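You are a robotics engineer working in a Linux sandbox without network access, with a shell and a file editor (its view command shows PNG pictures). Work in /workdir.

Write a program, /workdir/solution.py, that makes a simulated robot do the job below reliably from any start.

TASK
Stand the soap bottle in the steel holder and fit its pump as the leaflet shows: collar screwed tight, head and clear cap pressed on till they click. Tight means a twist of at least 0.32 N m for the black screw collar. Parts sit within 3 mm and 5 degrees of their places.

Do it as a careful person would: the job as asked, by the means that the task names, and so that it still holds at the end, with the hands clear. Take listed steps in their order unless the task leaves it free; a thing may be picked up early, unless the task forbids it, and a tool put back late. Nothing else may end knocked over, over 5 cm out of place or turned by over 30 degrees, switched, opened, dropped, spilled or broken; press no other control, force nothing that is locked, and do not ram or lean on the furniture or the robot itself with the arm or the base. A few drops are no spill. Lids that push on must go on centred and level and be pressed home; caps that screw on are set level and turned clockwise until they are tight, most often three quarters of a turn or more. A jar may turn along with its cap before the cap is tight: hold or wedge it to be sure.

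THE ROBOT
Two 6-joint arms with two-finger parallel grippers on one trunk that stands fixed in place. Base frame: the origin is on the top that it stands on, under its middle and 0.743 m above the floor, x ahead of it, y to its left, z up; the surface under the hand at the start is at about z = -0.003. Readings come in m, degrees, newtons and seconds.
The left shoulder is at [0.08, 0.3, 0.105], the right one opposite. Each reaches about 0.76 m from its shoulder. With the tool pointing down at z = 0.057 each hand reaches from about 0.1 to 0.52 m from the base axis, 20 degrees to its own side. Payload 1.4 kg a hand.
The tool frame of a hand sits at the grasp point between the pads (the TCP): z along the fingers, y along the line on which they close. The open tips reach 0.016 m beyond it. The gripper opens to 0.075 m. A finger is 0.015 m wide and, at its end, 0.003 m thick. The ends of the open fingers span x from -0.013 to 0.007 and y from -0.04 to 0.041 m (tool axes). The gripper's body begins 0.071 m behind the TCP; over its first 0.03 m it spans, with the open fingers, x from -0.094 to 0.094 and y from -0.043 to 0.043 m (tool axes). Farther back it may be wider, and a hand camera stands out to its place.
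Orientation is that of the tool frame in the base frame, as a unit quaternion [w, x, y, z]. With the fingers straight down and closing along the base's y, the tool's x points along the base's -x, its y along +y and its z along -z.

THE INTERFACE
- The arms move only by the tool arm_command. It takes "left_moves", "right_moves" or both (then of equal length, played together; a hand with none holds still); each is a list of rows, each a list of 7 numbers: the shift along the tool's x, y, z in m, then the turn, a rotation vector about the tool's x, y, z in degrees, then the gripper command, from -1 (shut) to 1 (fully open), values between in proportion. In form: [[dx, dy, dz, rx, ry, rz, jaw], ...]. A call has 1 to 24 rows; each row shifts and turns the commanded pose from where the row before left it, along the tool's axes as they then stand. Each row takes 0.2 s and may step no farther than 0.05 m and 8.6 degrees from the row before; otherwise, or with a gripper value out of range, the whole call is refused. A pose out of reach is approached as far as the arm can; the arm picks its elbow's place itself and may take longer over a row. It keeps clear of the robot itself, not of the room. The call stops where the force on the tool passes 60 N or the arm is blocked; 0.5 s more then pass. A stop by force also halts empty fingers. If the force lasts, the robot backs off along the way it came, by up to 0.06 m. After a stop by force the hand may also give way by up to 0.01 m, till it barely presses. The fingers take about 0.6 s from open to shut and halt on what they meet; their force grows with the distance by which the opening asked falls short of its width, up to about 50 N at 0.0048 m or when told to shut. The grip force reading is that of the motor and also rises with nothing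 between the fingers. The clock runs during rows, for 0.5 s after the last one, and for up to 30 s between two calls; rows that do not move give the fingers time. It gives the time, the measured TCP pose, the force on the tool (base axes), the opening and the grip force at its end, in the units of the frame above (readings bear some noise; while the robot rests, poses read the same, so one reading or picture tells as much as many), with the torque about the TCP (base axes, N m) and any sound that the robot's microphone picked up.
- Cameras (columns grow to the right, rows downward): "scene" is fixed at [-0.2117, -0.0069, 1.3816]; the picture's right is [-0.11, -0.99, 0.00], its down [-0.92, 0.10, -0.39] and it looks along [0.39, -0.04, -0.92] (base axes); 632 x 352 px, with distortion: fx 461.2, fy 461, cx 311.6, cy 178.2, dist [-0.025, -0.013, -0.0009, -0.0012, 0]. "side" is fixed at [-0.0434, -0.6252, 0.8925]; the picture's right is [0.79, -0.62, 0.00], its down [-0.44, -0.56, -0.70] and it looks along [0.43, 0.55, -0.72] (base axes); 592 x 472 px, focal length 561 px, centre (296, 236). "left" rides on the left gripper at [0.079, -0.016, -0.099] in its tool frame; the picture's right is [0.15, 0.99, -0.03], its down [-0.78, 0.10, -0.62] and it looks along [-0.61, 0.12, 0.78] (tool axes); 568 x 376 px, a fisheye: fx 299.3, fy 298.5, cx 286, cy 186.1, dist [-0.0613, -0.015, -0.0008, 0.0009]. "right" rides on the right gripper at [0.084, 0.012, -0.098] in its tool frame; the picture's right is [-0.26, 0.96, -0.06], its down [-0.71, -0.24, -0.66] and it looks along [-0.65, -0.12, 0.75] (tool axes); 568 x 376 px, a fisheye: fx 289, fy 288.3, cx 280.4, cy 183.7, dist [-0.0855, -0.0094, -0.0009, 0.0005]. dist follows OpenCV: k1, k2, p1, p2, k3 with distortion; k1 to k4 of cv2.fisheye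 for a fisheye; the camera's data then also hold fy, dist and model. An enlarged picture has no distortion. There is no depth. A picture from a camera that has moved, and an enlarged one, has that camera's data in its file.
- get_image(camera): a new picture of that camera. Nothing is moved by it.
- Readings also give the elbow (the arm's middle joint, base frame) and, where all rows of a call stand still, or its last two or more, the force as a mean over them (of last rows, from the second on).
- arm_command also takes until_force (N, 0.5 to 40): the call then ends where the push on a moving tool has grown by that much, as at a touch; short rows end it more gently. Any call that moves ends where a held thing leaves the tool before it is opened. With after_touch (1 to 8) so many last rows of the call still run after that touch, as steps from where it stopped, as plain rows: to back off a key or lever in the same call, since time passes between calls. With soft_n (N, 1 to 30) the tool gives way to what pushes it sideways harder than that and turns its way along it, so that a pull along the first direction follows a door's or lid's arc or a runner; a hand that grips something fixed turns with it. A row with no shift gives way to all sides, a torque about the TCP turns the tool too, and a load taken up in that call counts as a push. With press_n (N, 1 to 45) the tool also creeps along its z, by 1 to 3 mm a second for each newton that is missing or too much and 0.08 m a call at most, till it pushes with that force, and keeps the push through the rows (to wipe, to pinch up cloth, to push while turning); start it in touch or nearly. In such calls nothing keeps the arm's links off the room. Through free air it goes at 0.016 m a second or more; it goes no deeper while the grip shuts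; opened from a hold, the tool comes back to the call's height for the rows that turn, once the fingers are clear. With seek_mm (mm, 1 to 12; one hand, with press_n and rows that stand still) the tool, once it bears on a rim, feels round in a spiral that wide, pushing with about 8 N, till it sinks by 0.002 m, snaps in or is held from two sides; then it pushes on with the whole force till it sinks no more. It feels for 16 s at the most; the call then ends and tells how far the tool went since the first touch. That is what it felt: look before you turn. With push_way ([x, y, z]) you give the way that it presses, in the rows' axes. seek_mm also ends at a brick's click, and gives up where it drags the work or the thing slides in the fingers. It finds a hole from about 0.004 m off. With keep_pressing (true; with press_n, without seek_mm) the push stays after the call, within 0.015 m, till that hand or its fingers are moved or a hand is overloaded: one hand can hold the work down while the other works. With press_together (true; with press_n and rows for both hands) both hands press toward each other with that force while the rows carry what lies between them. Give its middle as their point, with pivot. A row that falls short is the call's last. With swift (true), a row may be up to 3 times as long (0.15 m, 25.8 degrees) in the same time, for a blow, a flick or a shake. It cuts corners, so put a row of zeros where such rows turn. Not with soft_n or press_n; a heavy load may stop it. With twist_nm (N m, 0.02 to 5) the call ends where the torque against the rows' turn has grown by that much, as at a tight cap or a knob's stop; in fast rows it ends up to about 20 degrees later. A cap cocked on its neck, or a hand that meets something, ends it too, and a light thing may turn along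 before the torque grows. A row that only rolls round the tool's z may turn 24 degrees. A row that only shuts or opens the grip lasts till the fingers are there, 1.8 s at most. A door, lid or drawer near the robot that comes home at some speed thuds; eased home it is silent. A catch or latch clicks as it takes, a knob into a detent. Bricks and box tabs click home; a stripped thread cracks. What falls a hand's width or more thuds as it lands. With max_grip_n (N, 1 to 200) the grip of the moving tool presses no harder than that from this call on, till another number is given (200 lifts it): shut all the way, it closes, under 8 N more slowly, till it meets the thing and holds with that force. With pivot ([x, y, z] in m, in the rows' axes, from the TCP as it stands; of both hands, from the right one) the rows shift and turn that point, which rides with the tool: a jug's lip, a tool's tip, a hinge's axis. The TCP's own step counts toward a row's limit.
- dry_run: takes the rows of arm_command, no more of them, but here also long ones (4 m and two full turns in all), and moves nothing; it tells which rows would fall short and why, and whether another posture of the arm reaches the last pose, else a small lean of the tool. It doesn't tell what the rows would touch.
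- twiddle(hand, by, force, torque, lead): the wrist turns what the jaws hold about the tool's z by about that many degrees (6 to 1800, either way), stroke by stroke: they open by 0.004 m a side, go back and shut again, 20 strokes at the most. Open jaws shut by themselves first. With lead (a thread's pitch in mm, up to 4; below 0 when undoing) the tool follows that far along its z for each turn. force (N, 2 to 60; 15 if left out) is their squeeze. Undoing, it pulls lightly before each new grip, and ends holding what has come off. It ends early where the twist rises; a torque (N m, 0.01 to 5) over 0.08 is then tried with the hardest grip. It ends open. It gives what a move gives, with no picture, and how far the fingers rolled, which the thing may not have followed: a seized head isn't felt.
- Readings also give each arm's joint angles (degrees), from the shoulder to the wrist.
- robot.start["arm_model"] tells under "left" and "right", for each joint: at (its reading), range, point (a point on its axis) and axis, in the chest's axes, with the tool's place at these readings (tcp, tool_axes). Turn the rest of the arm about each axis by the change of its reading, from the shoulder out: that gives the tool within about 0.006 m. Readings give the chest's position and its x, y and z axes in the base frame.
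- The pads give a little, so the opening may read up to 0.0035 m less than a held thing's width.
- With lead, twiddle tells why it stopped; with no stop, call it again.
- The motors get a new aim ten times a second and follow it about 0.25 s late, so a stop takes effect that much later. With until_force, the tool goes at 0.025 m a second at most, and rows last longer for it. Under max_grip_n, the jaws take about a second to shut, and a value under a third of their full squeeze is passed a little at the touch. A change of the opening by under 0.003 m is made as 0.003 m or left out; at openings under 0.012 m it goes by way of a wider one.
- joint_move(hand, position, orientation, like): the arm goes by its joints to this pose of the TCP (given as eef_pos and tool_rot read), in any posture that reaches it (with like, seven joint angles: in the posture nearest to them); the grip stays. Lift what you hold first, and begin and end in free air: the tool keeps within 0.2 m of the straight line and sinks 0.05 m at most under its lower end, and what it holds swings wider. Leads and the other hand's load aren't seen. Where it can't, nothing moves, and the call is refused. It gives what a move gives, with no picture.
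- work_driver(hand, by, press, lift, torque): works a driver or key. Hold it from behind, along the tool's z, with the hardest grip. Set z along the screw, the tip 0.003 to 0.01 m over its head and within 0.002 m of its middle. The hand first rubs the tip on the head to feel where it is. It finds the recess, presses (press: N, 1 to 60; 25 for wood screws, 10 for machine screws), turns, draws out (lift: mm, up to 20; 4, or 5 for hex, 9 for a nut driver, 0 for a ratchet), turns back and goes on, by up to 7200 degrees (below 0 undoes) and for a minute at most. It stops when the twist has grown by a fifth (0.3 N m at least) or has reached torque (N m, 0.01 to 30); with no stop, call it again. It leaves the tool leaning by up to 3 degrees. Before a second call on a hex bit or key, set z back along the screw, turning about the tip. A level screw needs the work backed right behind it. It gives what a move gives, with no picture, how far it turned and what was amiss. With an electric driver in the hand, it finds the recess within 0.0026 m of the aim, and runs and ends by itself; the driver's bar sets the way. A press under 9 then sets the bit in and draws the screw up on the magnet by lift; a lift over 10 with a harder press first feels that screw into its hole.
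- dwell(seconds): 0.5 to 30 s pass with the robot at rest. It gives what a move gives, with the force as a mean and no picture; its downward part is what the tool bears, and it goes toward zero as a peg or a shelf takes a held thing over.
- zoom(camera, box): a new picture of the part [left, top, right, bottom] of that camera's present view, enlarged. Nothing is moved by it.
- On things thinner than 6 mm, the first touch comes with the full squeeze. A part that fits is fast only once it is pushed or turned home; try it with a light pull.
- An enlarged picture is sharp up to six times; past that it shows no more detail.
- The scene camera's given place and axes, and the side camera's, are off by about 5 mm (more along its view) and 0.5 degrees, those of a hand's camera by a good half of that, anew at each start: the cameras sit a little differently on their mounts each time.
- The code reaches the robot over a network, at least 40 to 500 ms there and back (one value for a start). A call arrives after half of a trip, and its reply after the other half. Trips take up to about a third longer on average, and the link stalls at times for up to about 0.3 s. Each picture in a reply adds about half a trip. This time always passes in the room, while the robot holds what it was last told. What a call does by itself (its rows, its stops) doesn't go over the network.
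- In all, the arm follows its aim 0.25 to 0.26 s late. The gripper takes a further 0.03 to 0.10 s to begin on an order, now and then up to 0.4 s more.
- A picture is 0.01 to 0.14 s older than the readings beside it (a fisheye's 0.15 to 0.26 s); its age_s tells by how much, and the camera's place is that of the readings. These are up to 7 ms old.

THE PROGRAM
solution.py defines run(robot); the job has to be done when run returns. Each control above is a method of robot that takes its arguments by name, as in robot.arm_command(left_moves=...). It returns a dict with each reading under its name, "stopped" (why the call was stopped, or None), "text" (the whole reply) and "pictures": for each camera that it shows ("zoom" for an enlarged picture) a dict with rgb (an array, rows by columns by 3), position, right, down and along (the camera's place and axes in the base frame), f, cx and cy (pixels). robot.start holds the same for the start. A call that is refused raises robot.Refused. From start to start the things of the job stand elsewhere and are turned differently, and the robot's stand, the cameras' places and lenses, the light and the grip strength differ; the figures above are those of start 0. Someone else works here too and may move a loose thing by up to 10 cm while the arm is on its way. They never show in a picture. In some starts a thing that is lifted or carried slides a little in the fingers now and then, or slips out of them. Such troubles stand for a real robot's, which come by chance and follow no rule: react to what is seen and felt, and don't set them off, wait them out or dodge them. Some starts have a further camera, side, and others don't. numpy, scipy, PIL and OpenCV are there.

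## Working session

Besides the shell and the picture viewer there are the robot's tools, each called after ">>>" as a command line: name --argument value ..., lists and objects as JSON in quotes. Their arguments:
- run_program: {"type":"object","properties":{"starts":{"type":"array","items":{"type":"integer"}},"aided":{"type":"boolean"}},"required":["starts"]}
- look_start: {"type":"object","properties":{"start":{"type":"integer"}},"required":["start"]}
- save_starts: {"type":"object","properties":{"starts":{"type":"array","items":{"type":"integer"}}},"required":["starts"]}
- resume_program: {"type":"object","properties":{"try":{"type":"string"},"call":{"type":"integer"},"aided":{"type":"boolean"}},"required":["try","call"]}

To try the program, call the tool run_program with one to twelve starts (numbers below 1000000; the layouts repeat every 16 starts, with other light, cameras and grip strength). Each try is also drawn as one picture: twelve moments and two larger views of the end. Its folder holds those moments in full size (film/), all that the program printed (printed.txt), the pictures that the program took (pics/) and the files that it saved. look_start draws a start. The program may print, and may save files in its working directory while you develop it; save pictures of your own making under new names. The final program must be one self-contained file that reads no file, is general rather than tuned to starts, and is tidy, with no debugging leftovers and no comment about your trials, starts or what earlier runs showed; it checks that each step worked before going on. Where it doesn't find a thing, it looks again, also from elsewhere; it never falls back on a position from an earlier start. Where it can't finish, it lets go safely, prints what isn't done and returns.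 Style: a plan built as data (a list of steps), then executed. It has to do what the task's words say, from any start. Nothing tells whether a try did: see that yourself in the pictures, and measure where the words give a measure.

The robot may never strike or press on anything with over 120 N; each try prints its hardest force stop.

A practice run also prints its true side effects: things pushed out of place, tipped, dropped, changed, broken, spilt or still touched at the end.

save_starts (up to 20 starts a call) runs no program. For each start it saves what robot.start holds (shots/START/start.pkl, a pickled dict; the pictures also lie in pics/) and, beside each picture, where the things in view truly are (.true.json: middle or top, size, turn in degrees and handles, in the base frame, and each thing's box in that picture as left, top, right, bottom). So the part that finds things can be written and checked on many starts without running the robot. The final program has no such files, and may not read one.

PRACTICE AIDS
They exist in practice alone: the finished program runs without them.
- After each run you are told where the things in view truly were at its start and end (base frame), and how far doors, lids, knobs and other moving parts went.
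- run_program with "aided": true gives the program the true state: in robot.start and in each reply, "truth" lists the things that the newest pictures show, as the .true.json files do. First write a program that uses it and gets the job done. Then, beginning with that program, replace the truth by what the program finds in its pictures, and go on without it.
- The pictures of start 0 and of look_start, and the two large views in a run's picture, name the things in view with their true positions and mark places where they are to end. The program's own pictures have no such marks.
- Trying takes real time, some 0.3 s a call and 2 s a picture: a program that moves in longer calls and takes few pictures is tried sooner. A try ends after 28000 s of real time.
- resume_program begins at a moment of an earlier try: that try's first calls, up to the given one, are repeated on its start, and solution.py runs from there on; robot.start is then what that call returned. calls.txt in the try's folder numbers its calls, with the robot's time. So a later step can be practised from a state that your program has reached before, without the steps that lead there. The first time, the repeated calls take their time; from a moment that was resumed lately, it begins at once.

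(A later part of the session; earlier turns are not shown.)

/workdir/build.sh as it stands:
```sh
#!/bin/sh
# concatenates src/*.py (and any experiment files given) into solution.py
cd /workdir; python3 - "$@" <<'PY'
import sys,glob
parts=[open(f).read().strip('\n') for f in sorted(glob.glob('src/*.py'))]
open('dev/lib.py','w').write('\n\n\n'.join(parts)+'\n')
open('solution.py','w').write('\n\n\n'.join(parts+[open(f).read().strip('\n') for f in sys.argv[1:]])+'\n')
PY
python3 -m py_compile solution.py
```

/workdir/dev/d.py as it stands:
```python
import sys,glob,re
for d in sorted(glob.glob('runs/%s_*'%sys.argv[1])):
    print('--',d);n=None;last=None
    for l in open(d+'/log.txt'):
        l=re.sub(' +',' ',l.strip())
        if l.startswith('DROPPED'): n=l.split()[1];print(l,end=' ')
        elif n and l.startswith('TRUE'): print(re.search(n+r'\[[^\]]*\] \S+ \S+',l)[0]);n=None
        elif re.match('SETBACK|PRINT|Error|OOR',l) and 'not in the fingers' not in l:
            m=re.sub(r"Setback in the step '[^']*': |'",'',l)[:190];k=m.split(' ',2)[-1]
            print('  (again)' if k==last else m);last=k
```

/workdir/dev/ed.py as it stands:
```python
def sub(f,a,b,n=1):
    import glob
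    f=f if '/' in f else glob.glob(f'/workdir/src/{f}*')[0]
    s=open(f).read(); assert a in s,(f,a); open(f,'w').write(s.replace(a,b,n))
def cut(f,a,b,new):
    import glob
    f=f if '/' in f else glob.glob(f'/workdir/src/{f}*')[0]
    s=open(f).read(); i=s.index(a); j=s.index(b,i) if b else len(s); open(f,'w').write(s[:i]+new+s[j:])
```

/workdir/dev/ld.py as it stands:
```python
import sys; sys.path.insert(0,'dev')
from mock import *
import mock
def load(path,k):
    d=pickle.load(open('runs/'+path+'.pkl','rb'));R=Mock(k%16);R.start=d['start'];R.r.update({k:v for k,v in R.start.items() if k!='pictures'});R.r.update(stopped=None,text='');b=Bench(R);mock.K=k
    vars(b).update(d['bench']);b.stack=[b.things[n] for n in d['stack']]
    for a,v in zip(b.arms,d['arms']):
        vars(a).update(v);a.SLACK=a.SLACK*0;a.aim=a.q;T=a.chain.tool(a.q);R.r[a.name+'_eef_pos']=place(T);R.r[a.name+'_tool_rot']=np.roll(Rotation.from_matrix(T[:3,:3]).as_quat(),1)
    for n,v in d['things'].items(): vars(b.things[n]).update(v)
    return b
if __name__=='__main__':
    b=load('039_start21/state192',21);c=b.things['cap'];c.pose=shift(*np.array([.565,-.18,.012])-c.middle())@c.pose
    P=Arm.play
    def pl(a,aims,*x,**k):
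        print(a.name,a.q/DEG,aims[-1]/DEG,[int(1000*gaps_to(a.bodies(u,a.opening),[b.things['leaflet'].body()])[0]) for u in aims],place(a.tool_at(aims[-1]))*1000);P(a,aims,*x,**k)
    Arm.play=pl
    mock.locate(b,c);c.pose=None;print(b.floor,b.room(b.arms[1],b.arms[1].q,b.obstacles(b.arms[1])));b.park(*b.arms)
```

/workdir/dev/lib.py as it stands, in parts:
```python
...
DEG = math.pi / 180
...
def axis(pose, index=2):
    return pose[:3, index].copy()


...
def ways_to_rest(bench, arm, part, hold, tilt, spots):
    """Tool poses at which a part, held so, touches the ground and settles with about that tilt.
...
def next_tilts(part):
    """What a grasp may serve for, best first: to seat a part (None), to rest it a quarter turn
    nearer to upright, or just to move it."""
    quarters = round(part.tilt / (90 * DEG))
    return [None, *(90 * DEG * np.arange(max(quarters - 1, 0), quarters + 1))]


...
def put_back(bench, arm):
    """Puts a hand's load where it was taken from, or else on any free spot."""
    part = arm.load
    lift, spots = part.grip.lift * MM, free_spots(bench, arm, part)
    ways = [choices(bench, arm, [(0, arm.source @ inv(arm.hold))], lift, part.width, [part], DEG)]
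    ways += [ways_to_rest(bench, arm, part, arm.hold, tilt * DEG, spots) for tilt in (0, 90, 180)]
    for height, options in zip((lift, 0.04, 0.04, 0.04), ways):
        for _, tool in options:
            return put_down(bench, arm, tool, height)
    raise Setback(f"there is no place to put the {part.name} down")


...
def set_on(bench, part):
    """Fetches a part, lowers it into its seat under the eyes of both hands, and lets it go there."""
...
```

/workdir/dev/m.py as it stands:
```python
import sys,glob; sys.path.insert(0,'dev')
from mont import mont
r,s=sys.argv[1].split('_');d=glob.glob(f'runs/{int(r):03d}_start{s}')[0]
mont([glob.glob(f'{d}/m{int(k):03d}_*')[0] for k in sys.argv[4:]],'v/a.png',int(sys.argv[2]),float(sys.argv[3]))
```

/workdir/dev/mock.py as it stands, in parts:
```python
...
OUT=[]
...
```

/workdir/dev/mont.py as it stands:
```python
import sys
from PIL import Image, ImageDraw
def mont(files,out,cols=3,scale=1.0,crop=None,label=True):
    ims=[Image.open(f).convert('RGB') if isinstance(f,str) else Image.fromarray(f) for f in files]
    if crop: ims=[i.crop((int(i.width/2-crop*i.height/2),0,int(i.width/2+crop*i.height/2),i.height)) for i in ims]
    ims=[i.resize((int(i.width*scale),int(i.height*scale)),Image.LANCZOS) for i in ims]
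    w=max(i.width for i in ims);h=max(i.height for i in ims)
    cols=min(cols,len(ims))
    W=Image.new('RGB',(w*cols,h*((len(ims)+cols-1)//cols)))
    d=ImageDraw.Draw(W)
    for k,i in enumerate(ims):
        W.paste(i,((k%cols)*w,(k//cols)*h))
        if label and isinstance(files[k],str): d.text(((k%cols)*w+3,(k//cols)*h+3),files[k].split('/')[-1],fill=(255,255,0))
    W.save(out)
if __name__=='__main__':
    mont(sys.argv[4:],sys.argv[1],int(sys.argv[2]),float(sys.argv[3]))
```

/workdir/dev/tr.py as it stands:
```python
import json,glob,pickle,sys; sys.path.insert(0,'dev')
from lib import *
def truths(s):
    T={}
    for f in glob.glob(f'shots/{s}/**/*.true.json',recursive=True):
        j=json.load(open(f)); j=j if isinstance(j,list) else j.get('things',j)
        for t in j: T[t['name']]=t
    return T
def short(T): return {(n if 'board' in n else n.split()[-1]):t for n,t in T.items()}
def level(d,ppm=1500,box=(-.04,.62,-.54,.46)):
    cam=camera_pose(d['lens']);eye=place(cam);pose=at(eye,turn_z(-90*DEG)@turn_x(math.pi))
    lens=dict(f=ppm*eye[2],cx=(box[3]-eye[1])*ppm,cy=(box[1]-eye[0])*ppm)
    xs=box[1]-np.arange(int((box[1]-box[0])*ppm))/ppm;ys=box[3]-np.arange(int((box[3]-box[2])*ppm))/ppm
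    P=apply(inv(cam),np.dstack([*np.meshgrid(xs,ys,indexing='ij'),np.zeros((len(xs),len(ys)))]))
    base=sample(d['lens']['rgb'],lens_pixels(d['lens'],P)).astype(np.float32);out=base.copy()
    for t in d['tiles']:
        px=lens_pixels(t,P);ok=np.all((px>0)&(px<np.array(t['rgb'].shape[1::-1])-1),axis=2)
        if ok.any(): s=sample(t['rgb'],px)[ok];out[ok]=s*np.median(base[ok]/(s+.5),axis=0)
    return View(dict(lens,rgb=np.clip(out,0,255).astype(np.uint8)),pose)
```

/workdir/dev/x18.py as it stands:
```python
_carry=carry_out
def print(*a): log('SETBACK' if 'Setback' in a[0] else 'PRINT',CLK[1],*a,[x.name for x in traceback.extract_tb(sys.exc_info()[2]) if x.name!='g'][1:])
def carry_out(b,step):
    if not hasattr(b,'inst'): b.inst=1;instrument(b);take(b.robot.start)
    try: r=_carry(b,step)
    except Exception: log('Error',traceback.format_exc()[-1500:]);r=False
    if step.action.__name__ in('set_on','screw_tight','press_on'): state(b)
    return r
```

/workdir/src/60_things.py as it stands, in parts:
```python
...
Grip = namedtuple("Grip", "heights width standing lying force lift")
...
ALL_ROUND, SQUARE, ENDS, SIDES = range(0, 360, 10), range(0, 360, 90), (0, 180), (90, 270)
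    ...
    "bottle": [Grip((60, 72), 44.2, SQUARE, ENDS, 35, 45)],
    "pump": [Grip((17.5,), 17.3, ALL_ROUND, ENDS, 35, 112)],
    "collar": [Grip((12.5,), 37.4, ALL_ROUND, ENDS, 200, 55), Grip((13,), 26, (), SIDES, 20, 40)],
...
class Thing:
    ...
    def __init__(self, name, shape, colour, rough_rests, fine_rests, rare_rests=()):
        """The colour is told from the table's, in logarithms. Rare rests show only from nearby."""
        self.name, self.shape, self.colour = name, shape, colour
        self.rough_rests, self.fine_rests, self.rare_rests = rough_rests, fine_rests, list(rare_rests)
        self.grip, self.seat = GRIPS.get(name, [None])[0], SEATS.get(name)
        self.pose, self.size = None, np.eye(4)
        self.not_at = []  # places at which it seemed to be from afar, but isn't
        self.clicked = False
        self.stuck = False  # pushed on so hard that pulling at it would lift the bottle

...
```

```bash
cd /workdir && python3 dev/m.py 57_89 1 0.8 25; cat dev/mock.py
```

```text
"""offline kinematic run of the plan: python3 dev/mock.py layouts...  (>=100: shuffled small parts)"""
import os,sys,time,traceback; sys.path.insert(0,'dev')
from tr import *
import lib
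np.set_printoptions(precision=0,suppress=True,linewidth=190)
NM=dict(rack='bottle board',board='cap board')
class Mock:
    def __init__(s,k):
        s.start=pickle.load(open(f'shots/{k}/start.pkl','rb'));s.r={k:v for k,v in s.start.items() if k!='pictures'};s.r.update(stopped=None,text='');s.rows=0;s.floor=0
    def arm_command(s,**kw):
        h='left' if 'left_moves' in kw else 'right';T=shift(*s.r[h+'_eef_pos']);T[:3,:3]=Rotation.from_quat(np.roll(s.r[h+'_tool_rot'],-1)).as_matrix()
        for r in kw[h+'_moves']:
            assert norm(r[:3])<.05 and norm(r[3:6])<8.6;T=T@from_steps(np.r_[r[:3],np.array(r[3:6])*DEG]);s.rows+=1
        s.r[h+'_eef_pos']=place(T);s.r[h+'_tool_rot']=np.roll(Rotation.from_matrix(T[:3,:3]).as_quat(),1);s.r[h+'_opening']=max((r[6]+1)/2*.075,s.floor);return dict(s.r)
def make(k):
    R=Mock(k%16);b=Bench(R);T=short(truths(k%16));b.scale=T['holder']['size'][0]/.106;b.table=T['holder']['foot_top_z'][0];rng=np.random.default_rng(k)
    for a in b.arms: a.offset=rng.normal(0,1.2*DEG,6);a.SLACK=a.SLACK*0
    for n,t in b.things.items():
        tr=T[NM.get(n,n)];c=np.array(tr['centre']);Y=turn_z(tr['yaw']*DEG);t.size=scaled(b.scale if n not in('leaflet','board') else 1)
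        if n=='leaflet': t.pose=at(c,Y)@shift(*-np.array(tr['size'])/2);continue
        if tr['tilt']>45: Y=Y@turn_z(math.pi*(rng.integers(2)+.5*(n=='head')))@turn_y(90*DEG)@turn_z(rng.uniform(1,5))
        t.pose=at(c-t.middle(Y),Y)
    if k>=100:
        t=b.things['holder'];t.pose=shift(*rng.uniform(-.02,.02,2))@t.pose@turn_z(rng.uniform(0,7))
        for n in ('collar','head','cap'):
            t=b.things[n];c=t.middle()
            while True:
                Y=turn_z(rng.uniform(0,7))@turn_y(DEG*rng.choice({'cap':[90,90,90,0],'head':[0,0,90,180],'collar':[0,0,0,90,180]}[n]))@turn_z(rng.uniform(1,5));p=b.ground(c+rng.uniform(-.07,.07,3))
                t.pose=at(p-t.middle(Y)*[1,1,0]-UP*t.heights(Y)[0],Y)
                if gaps_to([t.body(shift(z=.008)@t.pose)],[o.body() for o in b.resting([t])]+[b.stand]).min()>.006: break
    return b
OUT=[]
def locate(b,t):
    V=[]
    class W: pass
    def view(a,*k): w=W();w.pose=a.tool@a.mount;return w
    b.view=view;lib.correct=lambda *a:np.eye(4)
    for i in range(2):
        V.append(close_view(b,t,t.middle(),V))
        if V[-1] is None: raise Setback('no view')
    if angle_between(*[place(v.pose)-t.middle() for v in V])<30*DEG: OUT.append('(narrow)')
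    if 'V' in os.environ: OUT.append(str([(int(angle_between(place(v.pose)-t.middle(),UP)/DEG),int(100*norm(place(v.pose)-t.middle()))) for v in V]))
def measure(b,arms,t,tilt,stack=()):
    if arms[0].load is t: t.pose=arms[0].tool@arms[0].hold
def hook(n,f):
    g=getattr(lib,n)
    def h(*a): r=g(*a);return f(r,*a) or r
    setattr(lib,n,h)
lib.locate,lib.measure=locate,measure;Arm.push=lambda a,p,f:(f>20 and OUT.append("F%d"%(.83*a.strength(a.q,p)))) or (f>30 and not a.load)
hook('plan_grasp',lambda r,b,t:OUT.append('%s%s%d'%(r[0].name[0].upper(),'' if r[2] is None else '~%d:'%(r[2]/DEG),angle_between(axis(r[1]),-UP)/DEG)))
hook('watch',lambda r,*a:OUT.append('MONO') if len(r)<2 else None)
hook('plan_screwing',lambda r,b,c:OUT.append('%s%d T%.2f %s g%.1f l%d'%(r[0].name[0].upper(),len(r[1])*6-6,[t for t,x,_ in braces(b,b.other(r[0])) if np.allclose(x,r[2])][0],'back' if axis(r[2],1)[2]*np.sign(axis(hand_pose(UP,0,1,1.57),1)[2])>0 else 'straight',1+1000*gaps_to(both_fingers(r[0].finger,r[2],0),[b.stack[1].body()])[0],angle_between(axis(r[2]),-UP)/DEG)))
def pd(b,arm,*a):
    t=arm.load;PD(b,arm,*a);m=t.middle();z=axis(t.pose);q=round(t.tilt/(90*DEG))
    P=align(z,UP if q==0 else -UP if q==2 else z*[1,1,0])@t.pose;P=shift(*m-t.middle(P))@P;t.pose=shift(z=b.ground(m)[2]-t.heights(P)[0])@P
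    OUT.append('(%d)'%(angle_between(z,axis(t.pose))/DEG))
PD=lib.put_down;lib.put_down=pd
def st(r,*a):
    c=B.things['collar'];c.pose=shift(z=-min(.004*B.scale,misfit(B,c,-13)[1]))@c.pose;return misfit(B,c,-13)[1]<.001
hook('stroke',st)
WALL={0:((0,.57),(.7,.575),.73),1:((.4,.555),(.77,.53),.76),2:((0,.6),(.77,.53),.75),3:((.25,.57),(.74,.54),.72),4:((0,.49),(.7,.49),.65),5:((.1,.56),(.73,.535),.72),6:((.42,.53),(.77,.5),.76),7:((.2,.5),(.7,.535),.72),8:((0,.6),(.69,.59),.68),9:((.25,.48),(.71,.44),.69),10:((.3,.58),(.74,.56),.71),11:((0,.5),(.77,.495),.77),12:((0,.62),(.7,.61),.69),13:((0,.59),(.67,.63),.68),14:((.3,.6),(.66,.14),2),15:((0,.505),(.71,.475),.7)}
GAP={};_play=Arm.play
def play(a,aims,*x,**k):
    p,q,bx=WALL[K%16];n=unit(np.array([p[1]-q[1],q[0]-p[0]]))
    for u in aims:
        P=np.vstack([apply(B.frame,np.vstack(B.shape.corners)) for B in a.bodies(u,a.opening)])[:,:2]
        g=min(-((P-p)@n).max(),bx-P[:,0].max());f=[s.name for s in traceback.extract_stack() if s.name in('park','calibrate','close_view','watch','pick','set_on','screw_tight','press_on','raise_hands')][-1][:5]
        GAP[f]=min(GAP.get(f,9),g)
    _play(a,aims,*x,**k)
Arm.play=play
def calib(b):
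    class W: fixtures=0
    b.view=Arm.view=lib.plan_view=lambda *a:W();lib.find_mount=lambda *a:0;lib.adjust=lambda b,m,s,o:OUT.append('cal%d'%len(s)) or np.eye(4)
    P={n:t.pose for n,t in b.things.items()};calibrate(b)
    for n,t in b.things.items(): t.pose=P[n]
if __name__=='__main__':
  for k in map(int,sys.argv[1:]):
    K=k;GAP.clear();B=b=make(k);OUT.clear();t0=time.time()
    try:
        raise_hands(b)
        b.park(*b.arms);"CAL" in os.environ and calib(b)
        for f,n in ((set_on,'bottle'),(set_on,'pump'),(set_on,'collar'),(screw_tight,'collar'),(set_on,'head'),(press_on,'head'),(set_on,'cap'),(press_on,'cap')):
            if n=='head' and 'SC' in os.environ: break
            if f is set_on and 'SC' in os.environ: t=b.things[n];t.pose=seat_pose(b,t,t.seat.rest,0);b.stack.append(t);b.view=lambda *a:0;lib.correct=lambda *a:np.eye(4);continue
            OUT.append('|'+(n[:3] if f is set_on else f.__name__[:2]));b.robot.floor=b.things[n].width-.001 if f is not press_on else 0;f(b,b.things[n])
    except Setback as e: OUT.append('FAIL %s %s'%(e,[x.name for x in traceback.extract_tb(e.__traceback__)][1:]))
    print(k,*OUT,*['%s:%d'%(f,g*1000) for f,g in GAP.items() if g<-.01],'%ds'%(time.time()-t0),flush=True)
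```

View /workdir/v/a.png

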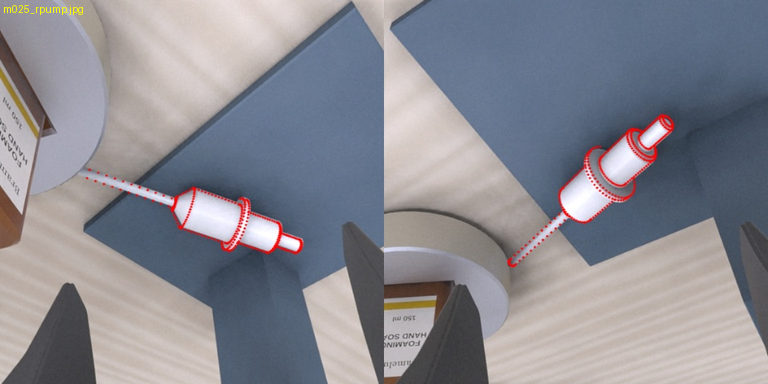

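```bash
cd /workdir && python3 - <<'E'
import sys; sys.path.insert(0,'dev')
from ed import *
sub('60','''ALL_ROUND, ENDS, 35, 112)],''','''ALL_ROUND, ENDS, 35, 112), Grip((-10, -20), 22, (), ENDS, 35, 40)],''')
sub('60','''        self.pose, self.size = None, np.eye(4)
''','''        self.stands = any(axis(rest)[2] > 0.9 for rest in fine_rests)
        self.pose, self.size = None, np.eye(4)
''')
sub('85','''    return [None, *(90 * DEG * np.arange(max(quarters - 1, 0), quarters + 1))]''','''    return [None, *(90 * DEG * less for less in (range(quarters + 1)[-2:] if part.stands else [1]))]''')
sub('85','''    ways += [ways_to_rest(bench, arm, part, arm.hold, tilt * DEG, spots) for tilt in (0, 90, 180)]''','''    ways += [ways_to_rest(bench, arm, part, arm.hold, tilt * DEG, spots)
             for tilt in ((0, 90, 180) if part.stands else (90, 70))]''')
E
./build.sh; cat > dev/w74.py <<'E'
import sys; sys.path.insert(0,'dev')
from ld import *
b=mock.B=load('057_start89/state320',89);t=b.things['pump'];b.robot.floor=.0185;t0=time.time()
try: set_on(b,t)
except Setback as e: print(e)
print(*OUT,time.time()-t0)
E
python3 dev/w74.py
```

```text
L~90:9 (0) L~90:8 (0) L17 10.85835599899292
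```

```bash
cd /workdir && cat dev/par.sh && timeout 570 dev/par.sh dev/mock.py $(seq 0 15) | cut -c1-200; ./build.sh dev/dbg.py dev/x18.py
```

```text
#!/bin/bash
# dev/par.sh script args... : splits args over two processes
export OMP_NUM_THREADS=1; S=$1; shift; A=(); B=(); i=0
for x in "$@"; do if ((i++%2)); then B+=($x); else A+=($x); fi; done
python3 $S "${A[@]}" > /tmp/o0 2>&1 & python3 $S "${B[@]}" > /tmp/o1 2>&1; wait; cat /tmp/o0 /tmp/o1 | sort -n -s -k1,1
0 |bot L11 |pum L29 |col R18 |sc R66 T0.80 straight g0.9 l66 F25 |hea R18 F59 |pr F61 |cap R~90:27 (0) R29 |pr F61 32s
1 |bot L18 |pum L36 |col R18 |sc R102 T0.68 back g1.3 l66 F25 |hea R18 F54 |pr F55 |cap R20 |pr F55 38s
2 |bot L12 |pum L29 |col R18 |sc R78 T0.76 back g2.1 l66 F29 |hea R18 F45 |pr F44 |cap R~90:15 (0) R29 |pr F44 46s
3 |bot L11 |pum L29 |col R18 |sc R96 T0.70 back g1.4 l66 F26 |hea R~0:29 (9) R17 F49 |pr F49 |cap R29 |pr F49 44s
4 |bot L11 |pum L29 |col R12 |sc R114 T0.74 back g1.4 l66 F28 |hea R11 F83 |pr F79 |cap R29 |pr F85 41s
5 |bot L11 |pum L29 |col R11 |sc L168 T0.63 back g0.1 l66 F21 |hea R11 F64 |pr F62 |cap R~90:9 (0) R24 |pr F62 49s
6 |bot L18 |pum L36 |col R18 |sc R90 T0.68 straight g1.3 l66 F23 |hea R18 F57 |pr F59 |cap R29 |pr F59 33s
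7 |bot L29 |pum L42 |col R12 |sc R66 T0.74 back g-0.4 l66 F23 |hea R18 F57 |pr F59 |cap R~90:15 (0) R29 |pr F63 41s
8 |bot L11 |pum L29 |col R12 |sc L156 T0.77 back g-0.2 l66 F26 |hea (narrow) R~90:8 (0) R~0:29 (11) R11 F69 |pr F66 |cap R24 |pr F70 50s
9 |bot L18 |pum L36 |col (narrow) R11 |sc R78 T0.63 back g-1.3 l66 F20 |hea R17 F35 |pr F78 |cap R29 |pr F78 46s
10 |bot L12 |pum L24 |col R12 |sc L180 T0.73 back g-1.0 l66 F23 |hea R12 F65 |pr F63 |cap R29 |pr F63 30s
11 |bot L18 |pum L36 |col R18 |sc R66 T0.69 straight g0.9 l66 F22 |hea R18 F57 |pr F58 |cap R~90:8 (0) R29 |pr F58 29s
12 |bot L11 |pum L24 |col R24 |sc L180 T0.67 back g-1.7 l66 F21 |hea R24 F40 |pr F56 |cap R~90:20 (0) R29 |pr F55 43s
13 |bot L11 |pum L29 |col R24 |sc L180 T0.82 back g-1.7 l66 F26 |hea R18 F53 |pr F56 |cap R39 |pr F56 41s
14 |bot (narrow) L24 |pum R42 |col R18 |sc R84 T0.82 back g-0.4 l66 F28 |hea R18 F49 |pr F47 |cap R~90:2 (0) R29 |pr F47 44s
15 |bot L11 |pum L36 |col R11 |sc R96 T0.64 back g-1.6 l66 F20 |hea R11 F85 |pr F88 |cap R29 |pr F88 40s
```

>>> run_program --starts '[94,95,96,97,98,99,100,101,102,103]'

```text
start 94: the program ran to its end; ended at 1184 s after 807 calls; force stops 0; side effects: none; picture: runs/058_start94/film.png
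truly, at the start (base frame, m): steel holder middle [0.346, -0.034, 0.015], turned 23.0 degrees; hand soap bottle middle [0.023, 0.114, 0.054], turned 11.0 degrees; foaming pump middle [0.16, 0.192, 0.077], turned -112.0 degrees; black screw collar middle [0.404, -0.162, 0.02], turned -104.0 degrees; white pump head middle [0.432, -0.218, 0.018], turned 2.0 degrees; clear cap middle [0.447, -0.132, 0.026], turned 133.0 degrees; cap board middle [0.405, -0.202, 0.003], turned -47.0 degrees; bottle board middle [0.148, 0.14, 0.052], turned -51.0 degrees; pump leaflet middle [0.687, -0.121, 0.138], turned -52.0 degrees
truly, at the end (base frame, m): steel holder middle [0.349, -0.036, 0.015], turned 25.0 degrees; hand soap bottle middle [0.349, -0.036, 0.061], turned 25.0 degrees; foaming pump middle [0.348, -0.036, 0.085], turned -148.0 degrees; black screw collar middle [0.349, -0.036, 0.113], turned -94.0 degrees; white pump head middle [0.35, -0.035, 0.15], turned 116.0 degrees; clear cap middle [0.349, -0.036, 0.142], turned -59.0 degrees; bottle board middle [0.147, 0.14, 0.052], turned -51.0 degrees; cap board middle [0.405, -0.202, 0.003], turned -47.0 degrees

start 95: the program ran to its end; ended at 1615 s after 1266 calls; force stops 0; side effects: none; picture: runs/058_start95/film.png
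truly, at the start (base frame, m): steel holder middle [0.257, -0.112, 0.007], turned 40.0 degrees; hand soap bottle middle [0.349, 0.044, 0.054], turned -57.0 degrees; foaming pump middle [0.355, 0.139, 0.074], turned 85.0 degrees; black screw collar middle [0.226, -0.37, 0.012], turned -147.0 degrees; white pump head middle [0.365, -0.327, 0.01], turned -60.0 degrees; clear cap middle [0.282, -0.338, 0.018], turned 117.0 degrees; cap board middle [0.292, -0.356, -0.005], turned -121.0 degrees; bottle board middle [0.315, 0.099, 0.047], turned -83.0 degrees; pump leaflet middle [0.556, -0.461, 0.114], turned -95.0 degrees
truly, at the end (base frame, m): steel holder middle [0.257, -0.112, 0.007], turned 40.0 degrees; hand soap bottle middle [0.257, -0.112, 0.057], turned -50.0 degrees; foaming pump middle [0.257, -0.112, 0.082], turned 51.0 degrees; black screw collar middle [0.257, -0.112, 0.112], turned -142.0 degrees; white pump head middle [0.255, -0.114, 0.152], turned -51.0 degrees; clear cap middle [0.257, -0.112, 0.144], turned -148.0 degrees; cap board middle [0.292, -0.356, -0.005], turned -121.0 degrees; pump leaflet middle [0.556, -0.461, 0.114], turned -95.0 degrees

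start 96: the program ran to its end; ended at 1092 s after 763 calls; force stops 0; side effects: none; picture: runs/058_start96/film.png
truly, at the start (base frame, m): steel holder middle [0.275, -0.044, 0.013], turned 173.0 degrees; hand soap bottle middle [0.352, 0.167, 0.059], turned 123.0 degrees; foaming pump middle [0.367, 0.249, 0.079], turned -65.0 degrees; black screw collar middle [0.41, -0.272, 0.018], turned 59.0 degrees; white pump head middle [0.319, -0.281, 0.016], turned -8.0 degrees; clear cap middle [0.453, -0.185, 0.016], turned 23.0 degrees; bottle board middle [0.326, 0.211, 0.053], turned -85.0 degrees; cap board middle [0.349, -0.264, 0.001], turned -57.0 degrees; pump leaflet middle [0.588, -0.317, 0.132], turned -84.0 degrees
truly, at the end (base frame, m): steel holder middle [0.276, -0.043, 0.013], turned 171.0 degrees; hand soap bottle middle [0.277, -0.043, 0.062], turned 81.0 degrees; foaming pump middle [0.276, -0.043, 0.087], turned -117.0 degrees; black screw collar middle [0.277, -0.043, 0.117], turned 89.0 degrees; white pump head middle [0.276, -0.045, 0.157], turned -9.0 degrees; clear cap middle [0.277, -0.043, 0.148], turned -29.0 degrees; bottle board middle [0.326, 0.211, 0.053], turned -85.0 degrees; cap board middle [0.349, -0.264, 0.001], turned -57.0 degrees

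start 97: the program ran to its end; ended at 1175 s after 822 calls; force stops 0; side effects: none; picture: runs/058_start97/film.png
truly, at the start (base frame, m): steel holder middle [0.336, -0.064, 0.015], turned -175.0 degrees; hand soap bottle middle [0.396, 0.092, 0.06], turned -167.0 degrees; foaming pump middle [0.414, 0.184, 0.08], turned 6.0 degrees; black screw collar middle [0.387, -0.196, 0.02], turned 173.0 degrees; white pump head middle [0.217, -0.164, 0.01], turned -117.0 degrees; clear cap middle [0.258, -0.29, 0.026], turned 170.0 degrees; cap board middle [0.339, -0.243, 0.003], turned -95.0 degrees; bottle board middle [0.37, 0.152, 0.054], turned -92.0 degrees; pump leaflet middle [0.55, -0.424, 0.126], turned -87.0 degrees
truly, at the end (base frame, m): steel holder middle [0.336, -0.065, 0.015], turned -177.0 degrees; hand soap bottle middle [0.336, -0.065, 0.063], turned -177.0 degrees; foaming pump middle [0.335, -0.066, 0.087], turned -29.0 degrees; black screw collar middle [0.336, -0.065, 0.116], turned 83.0 degrees; white pump head middle [0.333, -0.066, 0.155], turned -88.0 degrees; clear cap middle [0.336, -0.065, 0.147], turned -129.0 degrees; cap board middle [0.339, -0.243, 0.003], turned -95.0 degrees; pump leaflet middle [0.55, -0.424, 0.126], turned -87.0 degrees; bottle board middle [0.369, 0.152, 0.054], turned -92.0 degrees

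start 98: the program ran to its end; ended at 1417 s after 889 calls; force stops 0; side effects: none; picture: runs/058_start98/film.png
truly, at the start (base frame, m): steel holder middle [0.351, -0.006, 0.006], turned -74.0 degrees; hand soap bottle middle [0.336, 0.203, 0.05], turned 54.0 degrees; foaming pump middle [0.416, 0.17, 0.069], turned -89.0 degrees; black screw collar middle [0.237, -0.155, 0.007], turned -178.0 degrees; white pump head middle [0.324, -0.214, 0.009], turned 141.0 degrees; clear cap middle [0.188, -0.204, 0.009], turned -105.0 degrees; cap board middle [0.293, -0.261, -0.005], turned -121.0 degrees; bottle board middle [0.369, 0.145, 0.044], turned -100.0 degrees; pump leaflet middle [0.563, -0.413, 0.114], turned -98.0 degrees
truly, at the end (base frame, m): steel holder middle [0.35, -0.006, 0.006], turned -77.0 degrees; hand soap bottle middle [0.351, -0.005, 0.052], turned 103.0 degrees; foaming pump middle [0.35, -0.006, 0.076], turned -119.0 degrees; black screw collar middle [0.351, -0.005, 0.104], turned -94.0 degrees; white pump head middle [0.35, -0.004, 0.142], turned -165.0 degrees; clear cap middle [0.351, -0.005, 0.134], turned -122.0 degrees; cap board middle [0.293, -0.261, -0.005], turned -121.0 degrees; pump leaflet middle [0.563, -0.413, 0.114], turned -98.0 degrees; bottle board middle [0.369, 0.145, 0.044], turned -100.0 degrees

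start 99: the program ran to its end; ended at 1168 s after 846 calls; force stops 0; side effects: none; picture: runs/058_start99/film.png
truly, at the start (base frame, m): steel holder middle [0.347, -0.025, 0.01], turned -172.0 degrees; hand soap bottle middle [0.398, 0.126, 0.054], turned -74.0 degrees; foaming pump middle [0.379, 0.215, 0.074], turned -2.0 degrees; black screw collar middle [0.324, -0.324, 0.014], turned -112.0 degrees; white pump head middle [0.384, -0.224, 0.004], turned 1.0 degrees; clear cap middle [0.188, -0.305, 0.012], turned 0.0 degrees; pump leaflet middle [0.533, -0.291, 0.135], turned -95.0 degrees; bottle board middle [0.336, 0.181, 0.048], turned -89.0 degrees; cap board middle [0.31, -0.314, -0.002], turned -89.0 degrees
truly, at the end (base frame, m): steel holder middle [0.347, -0.025, 0.01], turned -172.0 degrees; hand soap bottle middle [0.347, -0.026, 0.057], turned -172.0 degrees; foaming pump middle [0.347, -0.026, 0.081], turned -50.0 degrees; black screw collar middle [0.347, -0.026, 0.11], turned 16.0 degrees; white pump head middle [0.345, -0.026, 0.149], turned -84.0 degrees; clear cap middle [0.347, -0.026, 0.14], turned -131.0 degrees; cap board middle [0.31, -0.314, -0.002], turned -89.0 degrees; bottle board middle [0.336, 0.181, 0.048], turned -89.0 degrees; pump leaflet middle [0.533, -0.291, 0.135], turned -95.0 degrees

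start 100: the program ran to its end; ended at 1125 s after 684 calls; force stops 0; side effects: none; picture: runs/058_start100/film.png
truly, at the start (base frame, m): steel holder middle [0.254, -0.098, 0.007], turned -3.0 degrees; hand soap bottle middle [0.34, 0.076, 0.052], turned -168.0 degrees; foaming pump middle [0.287, 0.14, 0.071], turned 82.0 degrees; black screw collar middle [0.253, -0.311, 0.012], turned -106.0 degrees; white pump head middle [0.283, -0.347, 0.01], turned 135.0 degrees; clear cap middle [0.34, -0.309, 0.018], turned 85.0 degrees; pump leaflet middle [0.507, -0.356, 0.128], turned -91.0 degrees; cap board middle [0.282, -0.344, -0.005], turned -91.0 degrees; bottle board middle [0.259, 0.093, 0.045], turned -68.0 degrees
truly, at the end (base frame, m): steel holder middle [0.254, -0.098, 0.007], turned -3.0 degrees; hand soap bottle middle [0.255, -0.098, 0.055], turned 177.0 degrees; foaming pump middle [0.254, -0.098, 0.079], turned 57.0 degrees; black screw collar middle [0.255, -0.098, 0.107], turned -77.0 degrees; white pump head middle [0.254, -0.096, 0.146], turned 178.0 degrees; clear cap middle [0.255, -0.098, 0.138], turned -119.0 degrees; cap board middle [0.282, -0.344, -0.005], turned -91.0 degrees; pump leaflet middle [0.507, -0.356, 0.128], turned -91.0 degrees; bottle board middle [0.259, 0.093, 0.045], turned -68.0 degrees

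start 101: the program ran to its end; ended at 1165 s after 749 calls; force stops 0; side effects: none; picture: runs/058_start101/film.png
truly, at the start (base frame, m): steel holder middle [0.269, -0.022, 0.01], turned -45.0 degrees; hand soap bottle middle [0.317, 0.114, 0.055], turned 4.0 degrees; foaming pump middle [0.371, 0.209, 0.075], turned -115.0 degrees; black screw collar middle [0.221, -0.213, 0.015], turned -38.0 degrees; white pump head middle [0.294, -0.299, 0.012], turned 9.0 degrees; clear cap middle [0.317, -0.22, 0.021], turned -17.0 degrees; pump leaflet middle [0.509, -0.394, 0.131], turned -82.0 degrees; bottle board middle [0.325, 0.178, 0.049], turned -93.0 degrees; cap board middle [0.271, -0.274, -0.002], turned -100.0 degrees
truly, at the end (base frame, m): steel holder middle [0.269, -0.022, 0.01], turned -45.0 degrees; hand soap bottle middle [0.27, -0.023, 0.058], turned -45.0 degrees; foaming pump middle [0.27, -0.023, 0.083], turned -157.0 degrees; black screw collar middle [0.27, -0.023, 0.112], turned -58.0 degrees; white pump head middle [0.272, -0.021, 0.152], turned 135.0 degrees; clear cap middle [0.27, -0.023, 0.143], turned -75.0 degrees; cap board middle [0.271, -0.274, -0.002], turned -100.0 degrees; pump leaflet middle [0.509, -0.394, 0.131], turned -82.0 degrees; bottle board middle [0.325, 0.178, 0.049], turned -93.0 degrees

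start 102: the program ran to its end; ended at 3496 s after 2111 calls; force stops 0; side effects: none; picture: runs/058_start102/film.png
truly, at the start (base frame, m): steel holder middle [0.319, -0.071, 0.016], turned 158.0 degrees; hand soap bottle middle [0.318, 0.104, 0.062], turned -115.0 degrees; foaming pump middle [0.387, 0.162, 0.082], turned -25.0 degrees; black screw collar middle [0.223, -0.276, 0.021], turned 145.0 degrees; white pump head middle [0.265, -0.331, 0.018], turned -179.0 degrees; clear cap middle [0.303, -0.338, 0.026], turned 80.0 degrees; pump leaflet middle [0.546, -0.339, 0.14], turned -91.0 degrees; bottle board middle [0.337, 0.135, 0.055], turned -99.0 degrees; cap board middle [0.256, -0.321, 0.003], turned -79.0 degrees
truly, at the end (base frame, m): steel holder middle [0.319, -0.071, 0.016], turned 157.0 degrees; hand soap bottle middle [0.319, -0.071, 0.065], turned -113.0 degrees; foaming pump middle [0.318, -0.071, 0.09], turned -63.0 degrees; black screw collar middle [0.319, -0.071, 0.12], turned -13.0 degrees; white pump head middle [0.317, -0.073, 0.16], turned -23.0 degrees; clear cap middle [0.319, -0.335, 0.026], turned -179.0 degrees; cap board middle [0.27, -0.321, 0.003], turned -78.0 degrees; bottle board middle [0.338, 0.135, 0.055], turned -99.0 degrees; pump leaflet middle [0.546, -0.339, 0.14], turned -91.0 degrees

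start 103: the program ran to its end; ended at 1282 s after 987 calls; force stops 0; side effects: none; picture: runs/058_start103/film.png
truly, at the start (base frame, m): steel holder middle [0.361, -0.139, 0.013], turned 38.0 degrees; hand soap bottle middle [0.356, 0.115, 0.056], turned 127.0 degrees; foaming pump middle [0.351, 0.181, 0.075], turned -14.0 degrees; black screw collar middle [0.34, -0.281, 0.018], turned 177.0 degrees; white pump head middle [0.428, -0.333, 0.008], turned -151.0 degrees; clear cap middle [0.249, -0.304, 0.024], turned -20.0 degrees; cap board middle [0.318, -0.336, 0.002], turned -84.0 degrees; bottle board middle [0.317, 0.141, 0.05], turned -77.0 degrees; pump leaflet middle [0.556, -0.378, 0.123], turned -86.0 degrees
truly, at the end (base frame, m): steel holder middle [0.361, -0.139, 0.013], turned 38.0 degrees; hand soap bottle middle [0.361, -0.14, 0.059], turned 128.0 degrees; foaming pump middle [0.36, -0.141, 0.082], turned -31.0 degrees; black screw collar middle [0.361, -0.14, 0.11], turned -38.0 degrees; white pump head middle [0.359, -0.142, 0.148], turned -51.0 degrees; clear cap middle [0.361, -0.14, 0.14], turned -158.0 degrees; cap board middle [0.318, -0.336, 0.002], turned -84.0 degrees; bottle board middle [0.317, 0.141, 0.05], turned -77.0 degrees; pump leaflet middle [0.556, -0.378, 0.123], turned -86.0 degrees
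```

```bash
cd /workdir; python3 dev/d.py 058; sed -n '/== set_on cap/,$p' runs/058_start102/log.txt | cut -c1-150 | head -70
```

```text
-- runs/058_start100
PRINT 684 The bottle stands in its holder with pump, collar, head and cap fitted. []
-- runs/058_start101
PRINT 749 The bottle stands in its holder with pump, collar, head and cap fitted. []
-- runs/058_start102
SETBACK 922 the cap is nowhere to be seen. [set_on, locate]
  (again)
  (again)
  (again)
  (again)
  (again)
  (again)
  (again)
PRINT 2111 Not done: set the clear cap on the collar; press the clear cap till it clicks. []
-- runs/058_start103
SETBACK 240 the bottle cant be lined up. [set_on, line_up]
PRINT 987 The bottle stands in its holder with pump, collar, head and cap fitted. []
-- runs/058_start94
PRINT 807 The bottle stands in its holder with pump, collar, head and cap fitted. []
-- runs/058_start95
SETBACK 78 the board isnt where it seemed to be. [calibrate, adjust]
  (again)
  (again)
  (again)
  (again)
PRINT 1266 The bottle stands in its holder with pump, collar, head and cap fitted. []
-- runs/058_start96
PRINT 763 The bottle stands in its holder with pump, collar, head and cap fitted. []
-- runs/058_start97
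SETBACK 193 the bottle cant be lined up. [set_on, line_up]
PRINT 822 The bottle stands in its holder with pump, collar, head and cap fitted. []
-- runs/058_start98
SETBACK 205 the bottle cant be lined up. [set_on, line_up]
SETBACK 373 the collar isnt seen where it should be. [set_on, fetch, pick, measure]
PRINT 889 The bottle stands in its holder with pump, collar, head and cap fitted. []
-- runs/058_start99
PRINT 846 The bottle stands in its holder with pump, collar, head and cap fitted. []
== set_on cap [973.6, 737] cpu 196 rss 350
  recog 744 cap #77 [0.37 0.37] sup 1.1 True [ 307. -329.   29.] t90 h-88
 not there cap 744
 planview scene 761
  recog 767 cap #78 [0.29 0.18] sup -1.6 True [ 338. -344.   -0.] t82 h-85
 not there cap 767
  recog 777 cap #79 [0.3 0.2] sup -1.3 True [ 330. -254.  -16.] t90 h102
 not there cap 777
  recog 787 cap #80 [0.26 0.17] sup -1.9 True [ 222. -385.    5.] t92 h-167
 not there cap 787
 planview side 803
  recog 809 cap #81 [0.34 0.2 ] sup -0.8 False [ 329. -329.    2.] t91 h91
 not there cap 809
  recog 819 cap #82 [0.28 0.17] sup -1.6 True [ 329. -257.  -13.] t94 h102
 not there cap 819
  recog 825 cap #83 [0.28 0.22] sup -1.2 True [ 337. -345.   -0.] t83 h-86
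 not there cap 825
  recog 833 cap #84 [0.42 0.35] sup 1.4 True [ 308. -329.   28.] t89 h-87
  recog 837 cap #85 [0.35 0.27 0.27] sup -0.4 True [ 313. -332.   26.] t88 h-88
 not there cap 837
  recog 847 cap #86 [0.27 0.16] sup -1.9 True [ 328. -256.  -10.] t90 h102
 not there cap 847
  recog 858 cap #87 [0.3  0.09] sup -2.3 True [ 166. -372.   12.] t104 h13
 not there cap 858
  recog 873 cap #88 [0.34 0.17] sup -0.9 True [459. -96.  37.] t90 h89
 not there cap 873
  recog 883 cap #89 [0.17 0.24] sup -2.0 True [ 324. -251.  -17.] t75 h14
 not there cap 883
  recog 895 cap #90 [0.41 0.41] sup 1.9 True [435.  88.  32.] t93 h171
  recog 900 cap #91 [0.24 0.25 0.09] sup -2.1 True [438. 102.  14.] t89 h168
 not there cap 900
  recog 912 cap #92 [0.11 0.23] sup -2.8 False [329. 542.  34.] t99 h0
 not there cap 912
  recog 922 cap #93 [0.15 0.14] sup -2.9 False [370. 554.   9.] t90 h172
 not there cap 922
SETBACK 922 Setback in the step 'set the clear cap on the collar': the cap is nowhere to be seen. ['set_on', 'locate']
 stood down 929
  recog 935 holder #94 [0.56 0.56] sup 9.5 True [315. -69.  81.] t0 h-125
== set_on cap [1343.7, 935] cpu 361 rss 350
 planview scene 952
  recog 958 cap #95 [0.27 0.2 ] sup -1.6 False [ 341. -342.   -1.] t85 h106
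 not there cap 958
  recog 968 cap #96 [0.31 0.14] sup -1.8 True [ 328. -254.  -12.] t93 h99
 not there cap 968
  recog 979 cap #97 [0.3  0.23] sup -0.9 True [ 198. -282.   -1.] t95 h-165
 not there cap 979
 planview side 995
  recog 1001 cap #98 [0.29 0.22] sup -1.1 False [ 331. -335.    8.] t90 h96
 not there cap 1001
  recog 1007 cap #99 [0.3  0.23] sup -0.9 False [ 332. -338.    4.] t89 h-77
 not there cap 1007
  recog 1017 cap #100 [0.27 0.16] sup -1.9 True [ 329. -257.  -13.] t91 h101
 not there cap 1017
  recog 1026 cap #101 [0.41 0.35] sup 1.4 True [ 308. -329.   28.] t89 h-87
  recog 1030 cap #102 [0.32 0.32 0.33] sup 0.3 True [ 312. -331.   27.] t90 h-88
 not there cap 1030
  recog 1036 cap #103 [0.36 0.36] sup 0.9 True [ 308. -329.   29.] t89 h-87
 not there cap 1036
  recog 1046 cap #104 [0.16 0.35] sup -1.2 True [ 214. -380.   -1.] t89 h-76
 not there cap 1046
  recog 1064 cap #105 [0. 0.] sup 0.0 False [264. 407. 161.] t90 h157
 not there cap 1064
  recog 1072 cap #106 [0.12 0.17] sup -2.1 False [328. 465.  72.] t89 h14
 not there cap 1072
SETBACK 1072 Setback in the step 'set the clear cap on the collar': the cap is nowhere to be seen. ['set_on', 'locate']
 stood down 1079
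  recog 1085 holder #107 [0.56 0.58] sup 9.7 True [314. -68.  81.] t0 h-172
== set_on cap [1619.8, 1085] cpu 478 rss 350
 planview scene 1102
  recog 1108 cap #108 [0.43 0.17] sup -0.2 True [ 337. -336.    1.] t92 h91
```

```bash
cd /workdir; grep -n "recog.* cap\|calib\|plan \|gripped" runs/058_start102/log.txt | head -14 | cut -c1-150; python3 dev/m.py 58_102 1 0.8 77 85
```

```text
5:calib 14 [0.77 0.68 0.72] [0.65 0.64 0.65] least 0.5483237028324593
6:  recog 81 cap #1 [0.4  0.49] sup 2.6 True [ 303. -337.   23.] t88 h-87
7:  recog 85 cap #2 [0.4  0.49 0.48] sup 3.5 True [ 303. -337.   23.] t88 h-87
12: plan bottle left direct q [-38.   8.  16.  51.   1. -10.] lean 11
17:  gripped 42.5
37: plan pump left direct q [-25.  -9.  24.  34.   2.  -3.] lean 35
41:  gripped 16.8
55: plan collar right direct q [ 11. -26.  56.  50. -14.  54.] lean 17
59:  gripped 37.0
73:  gripped 37.2
76:  gripped 37.2
79:  gripped 37.2
82:  gripped 37.5
85:  gripped 37.5
```

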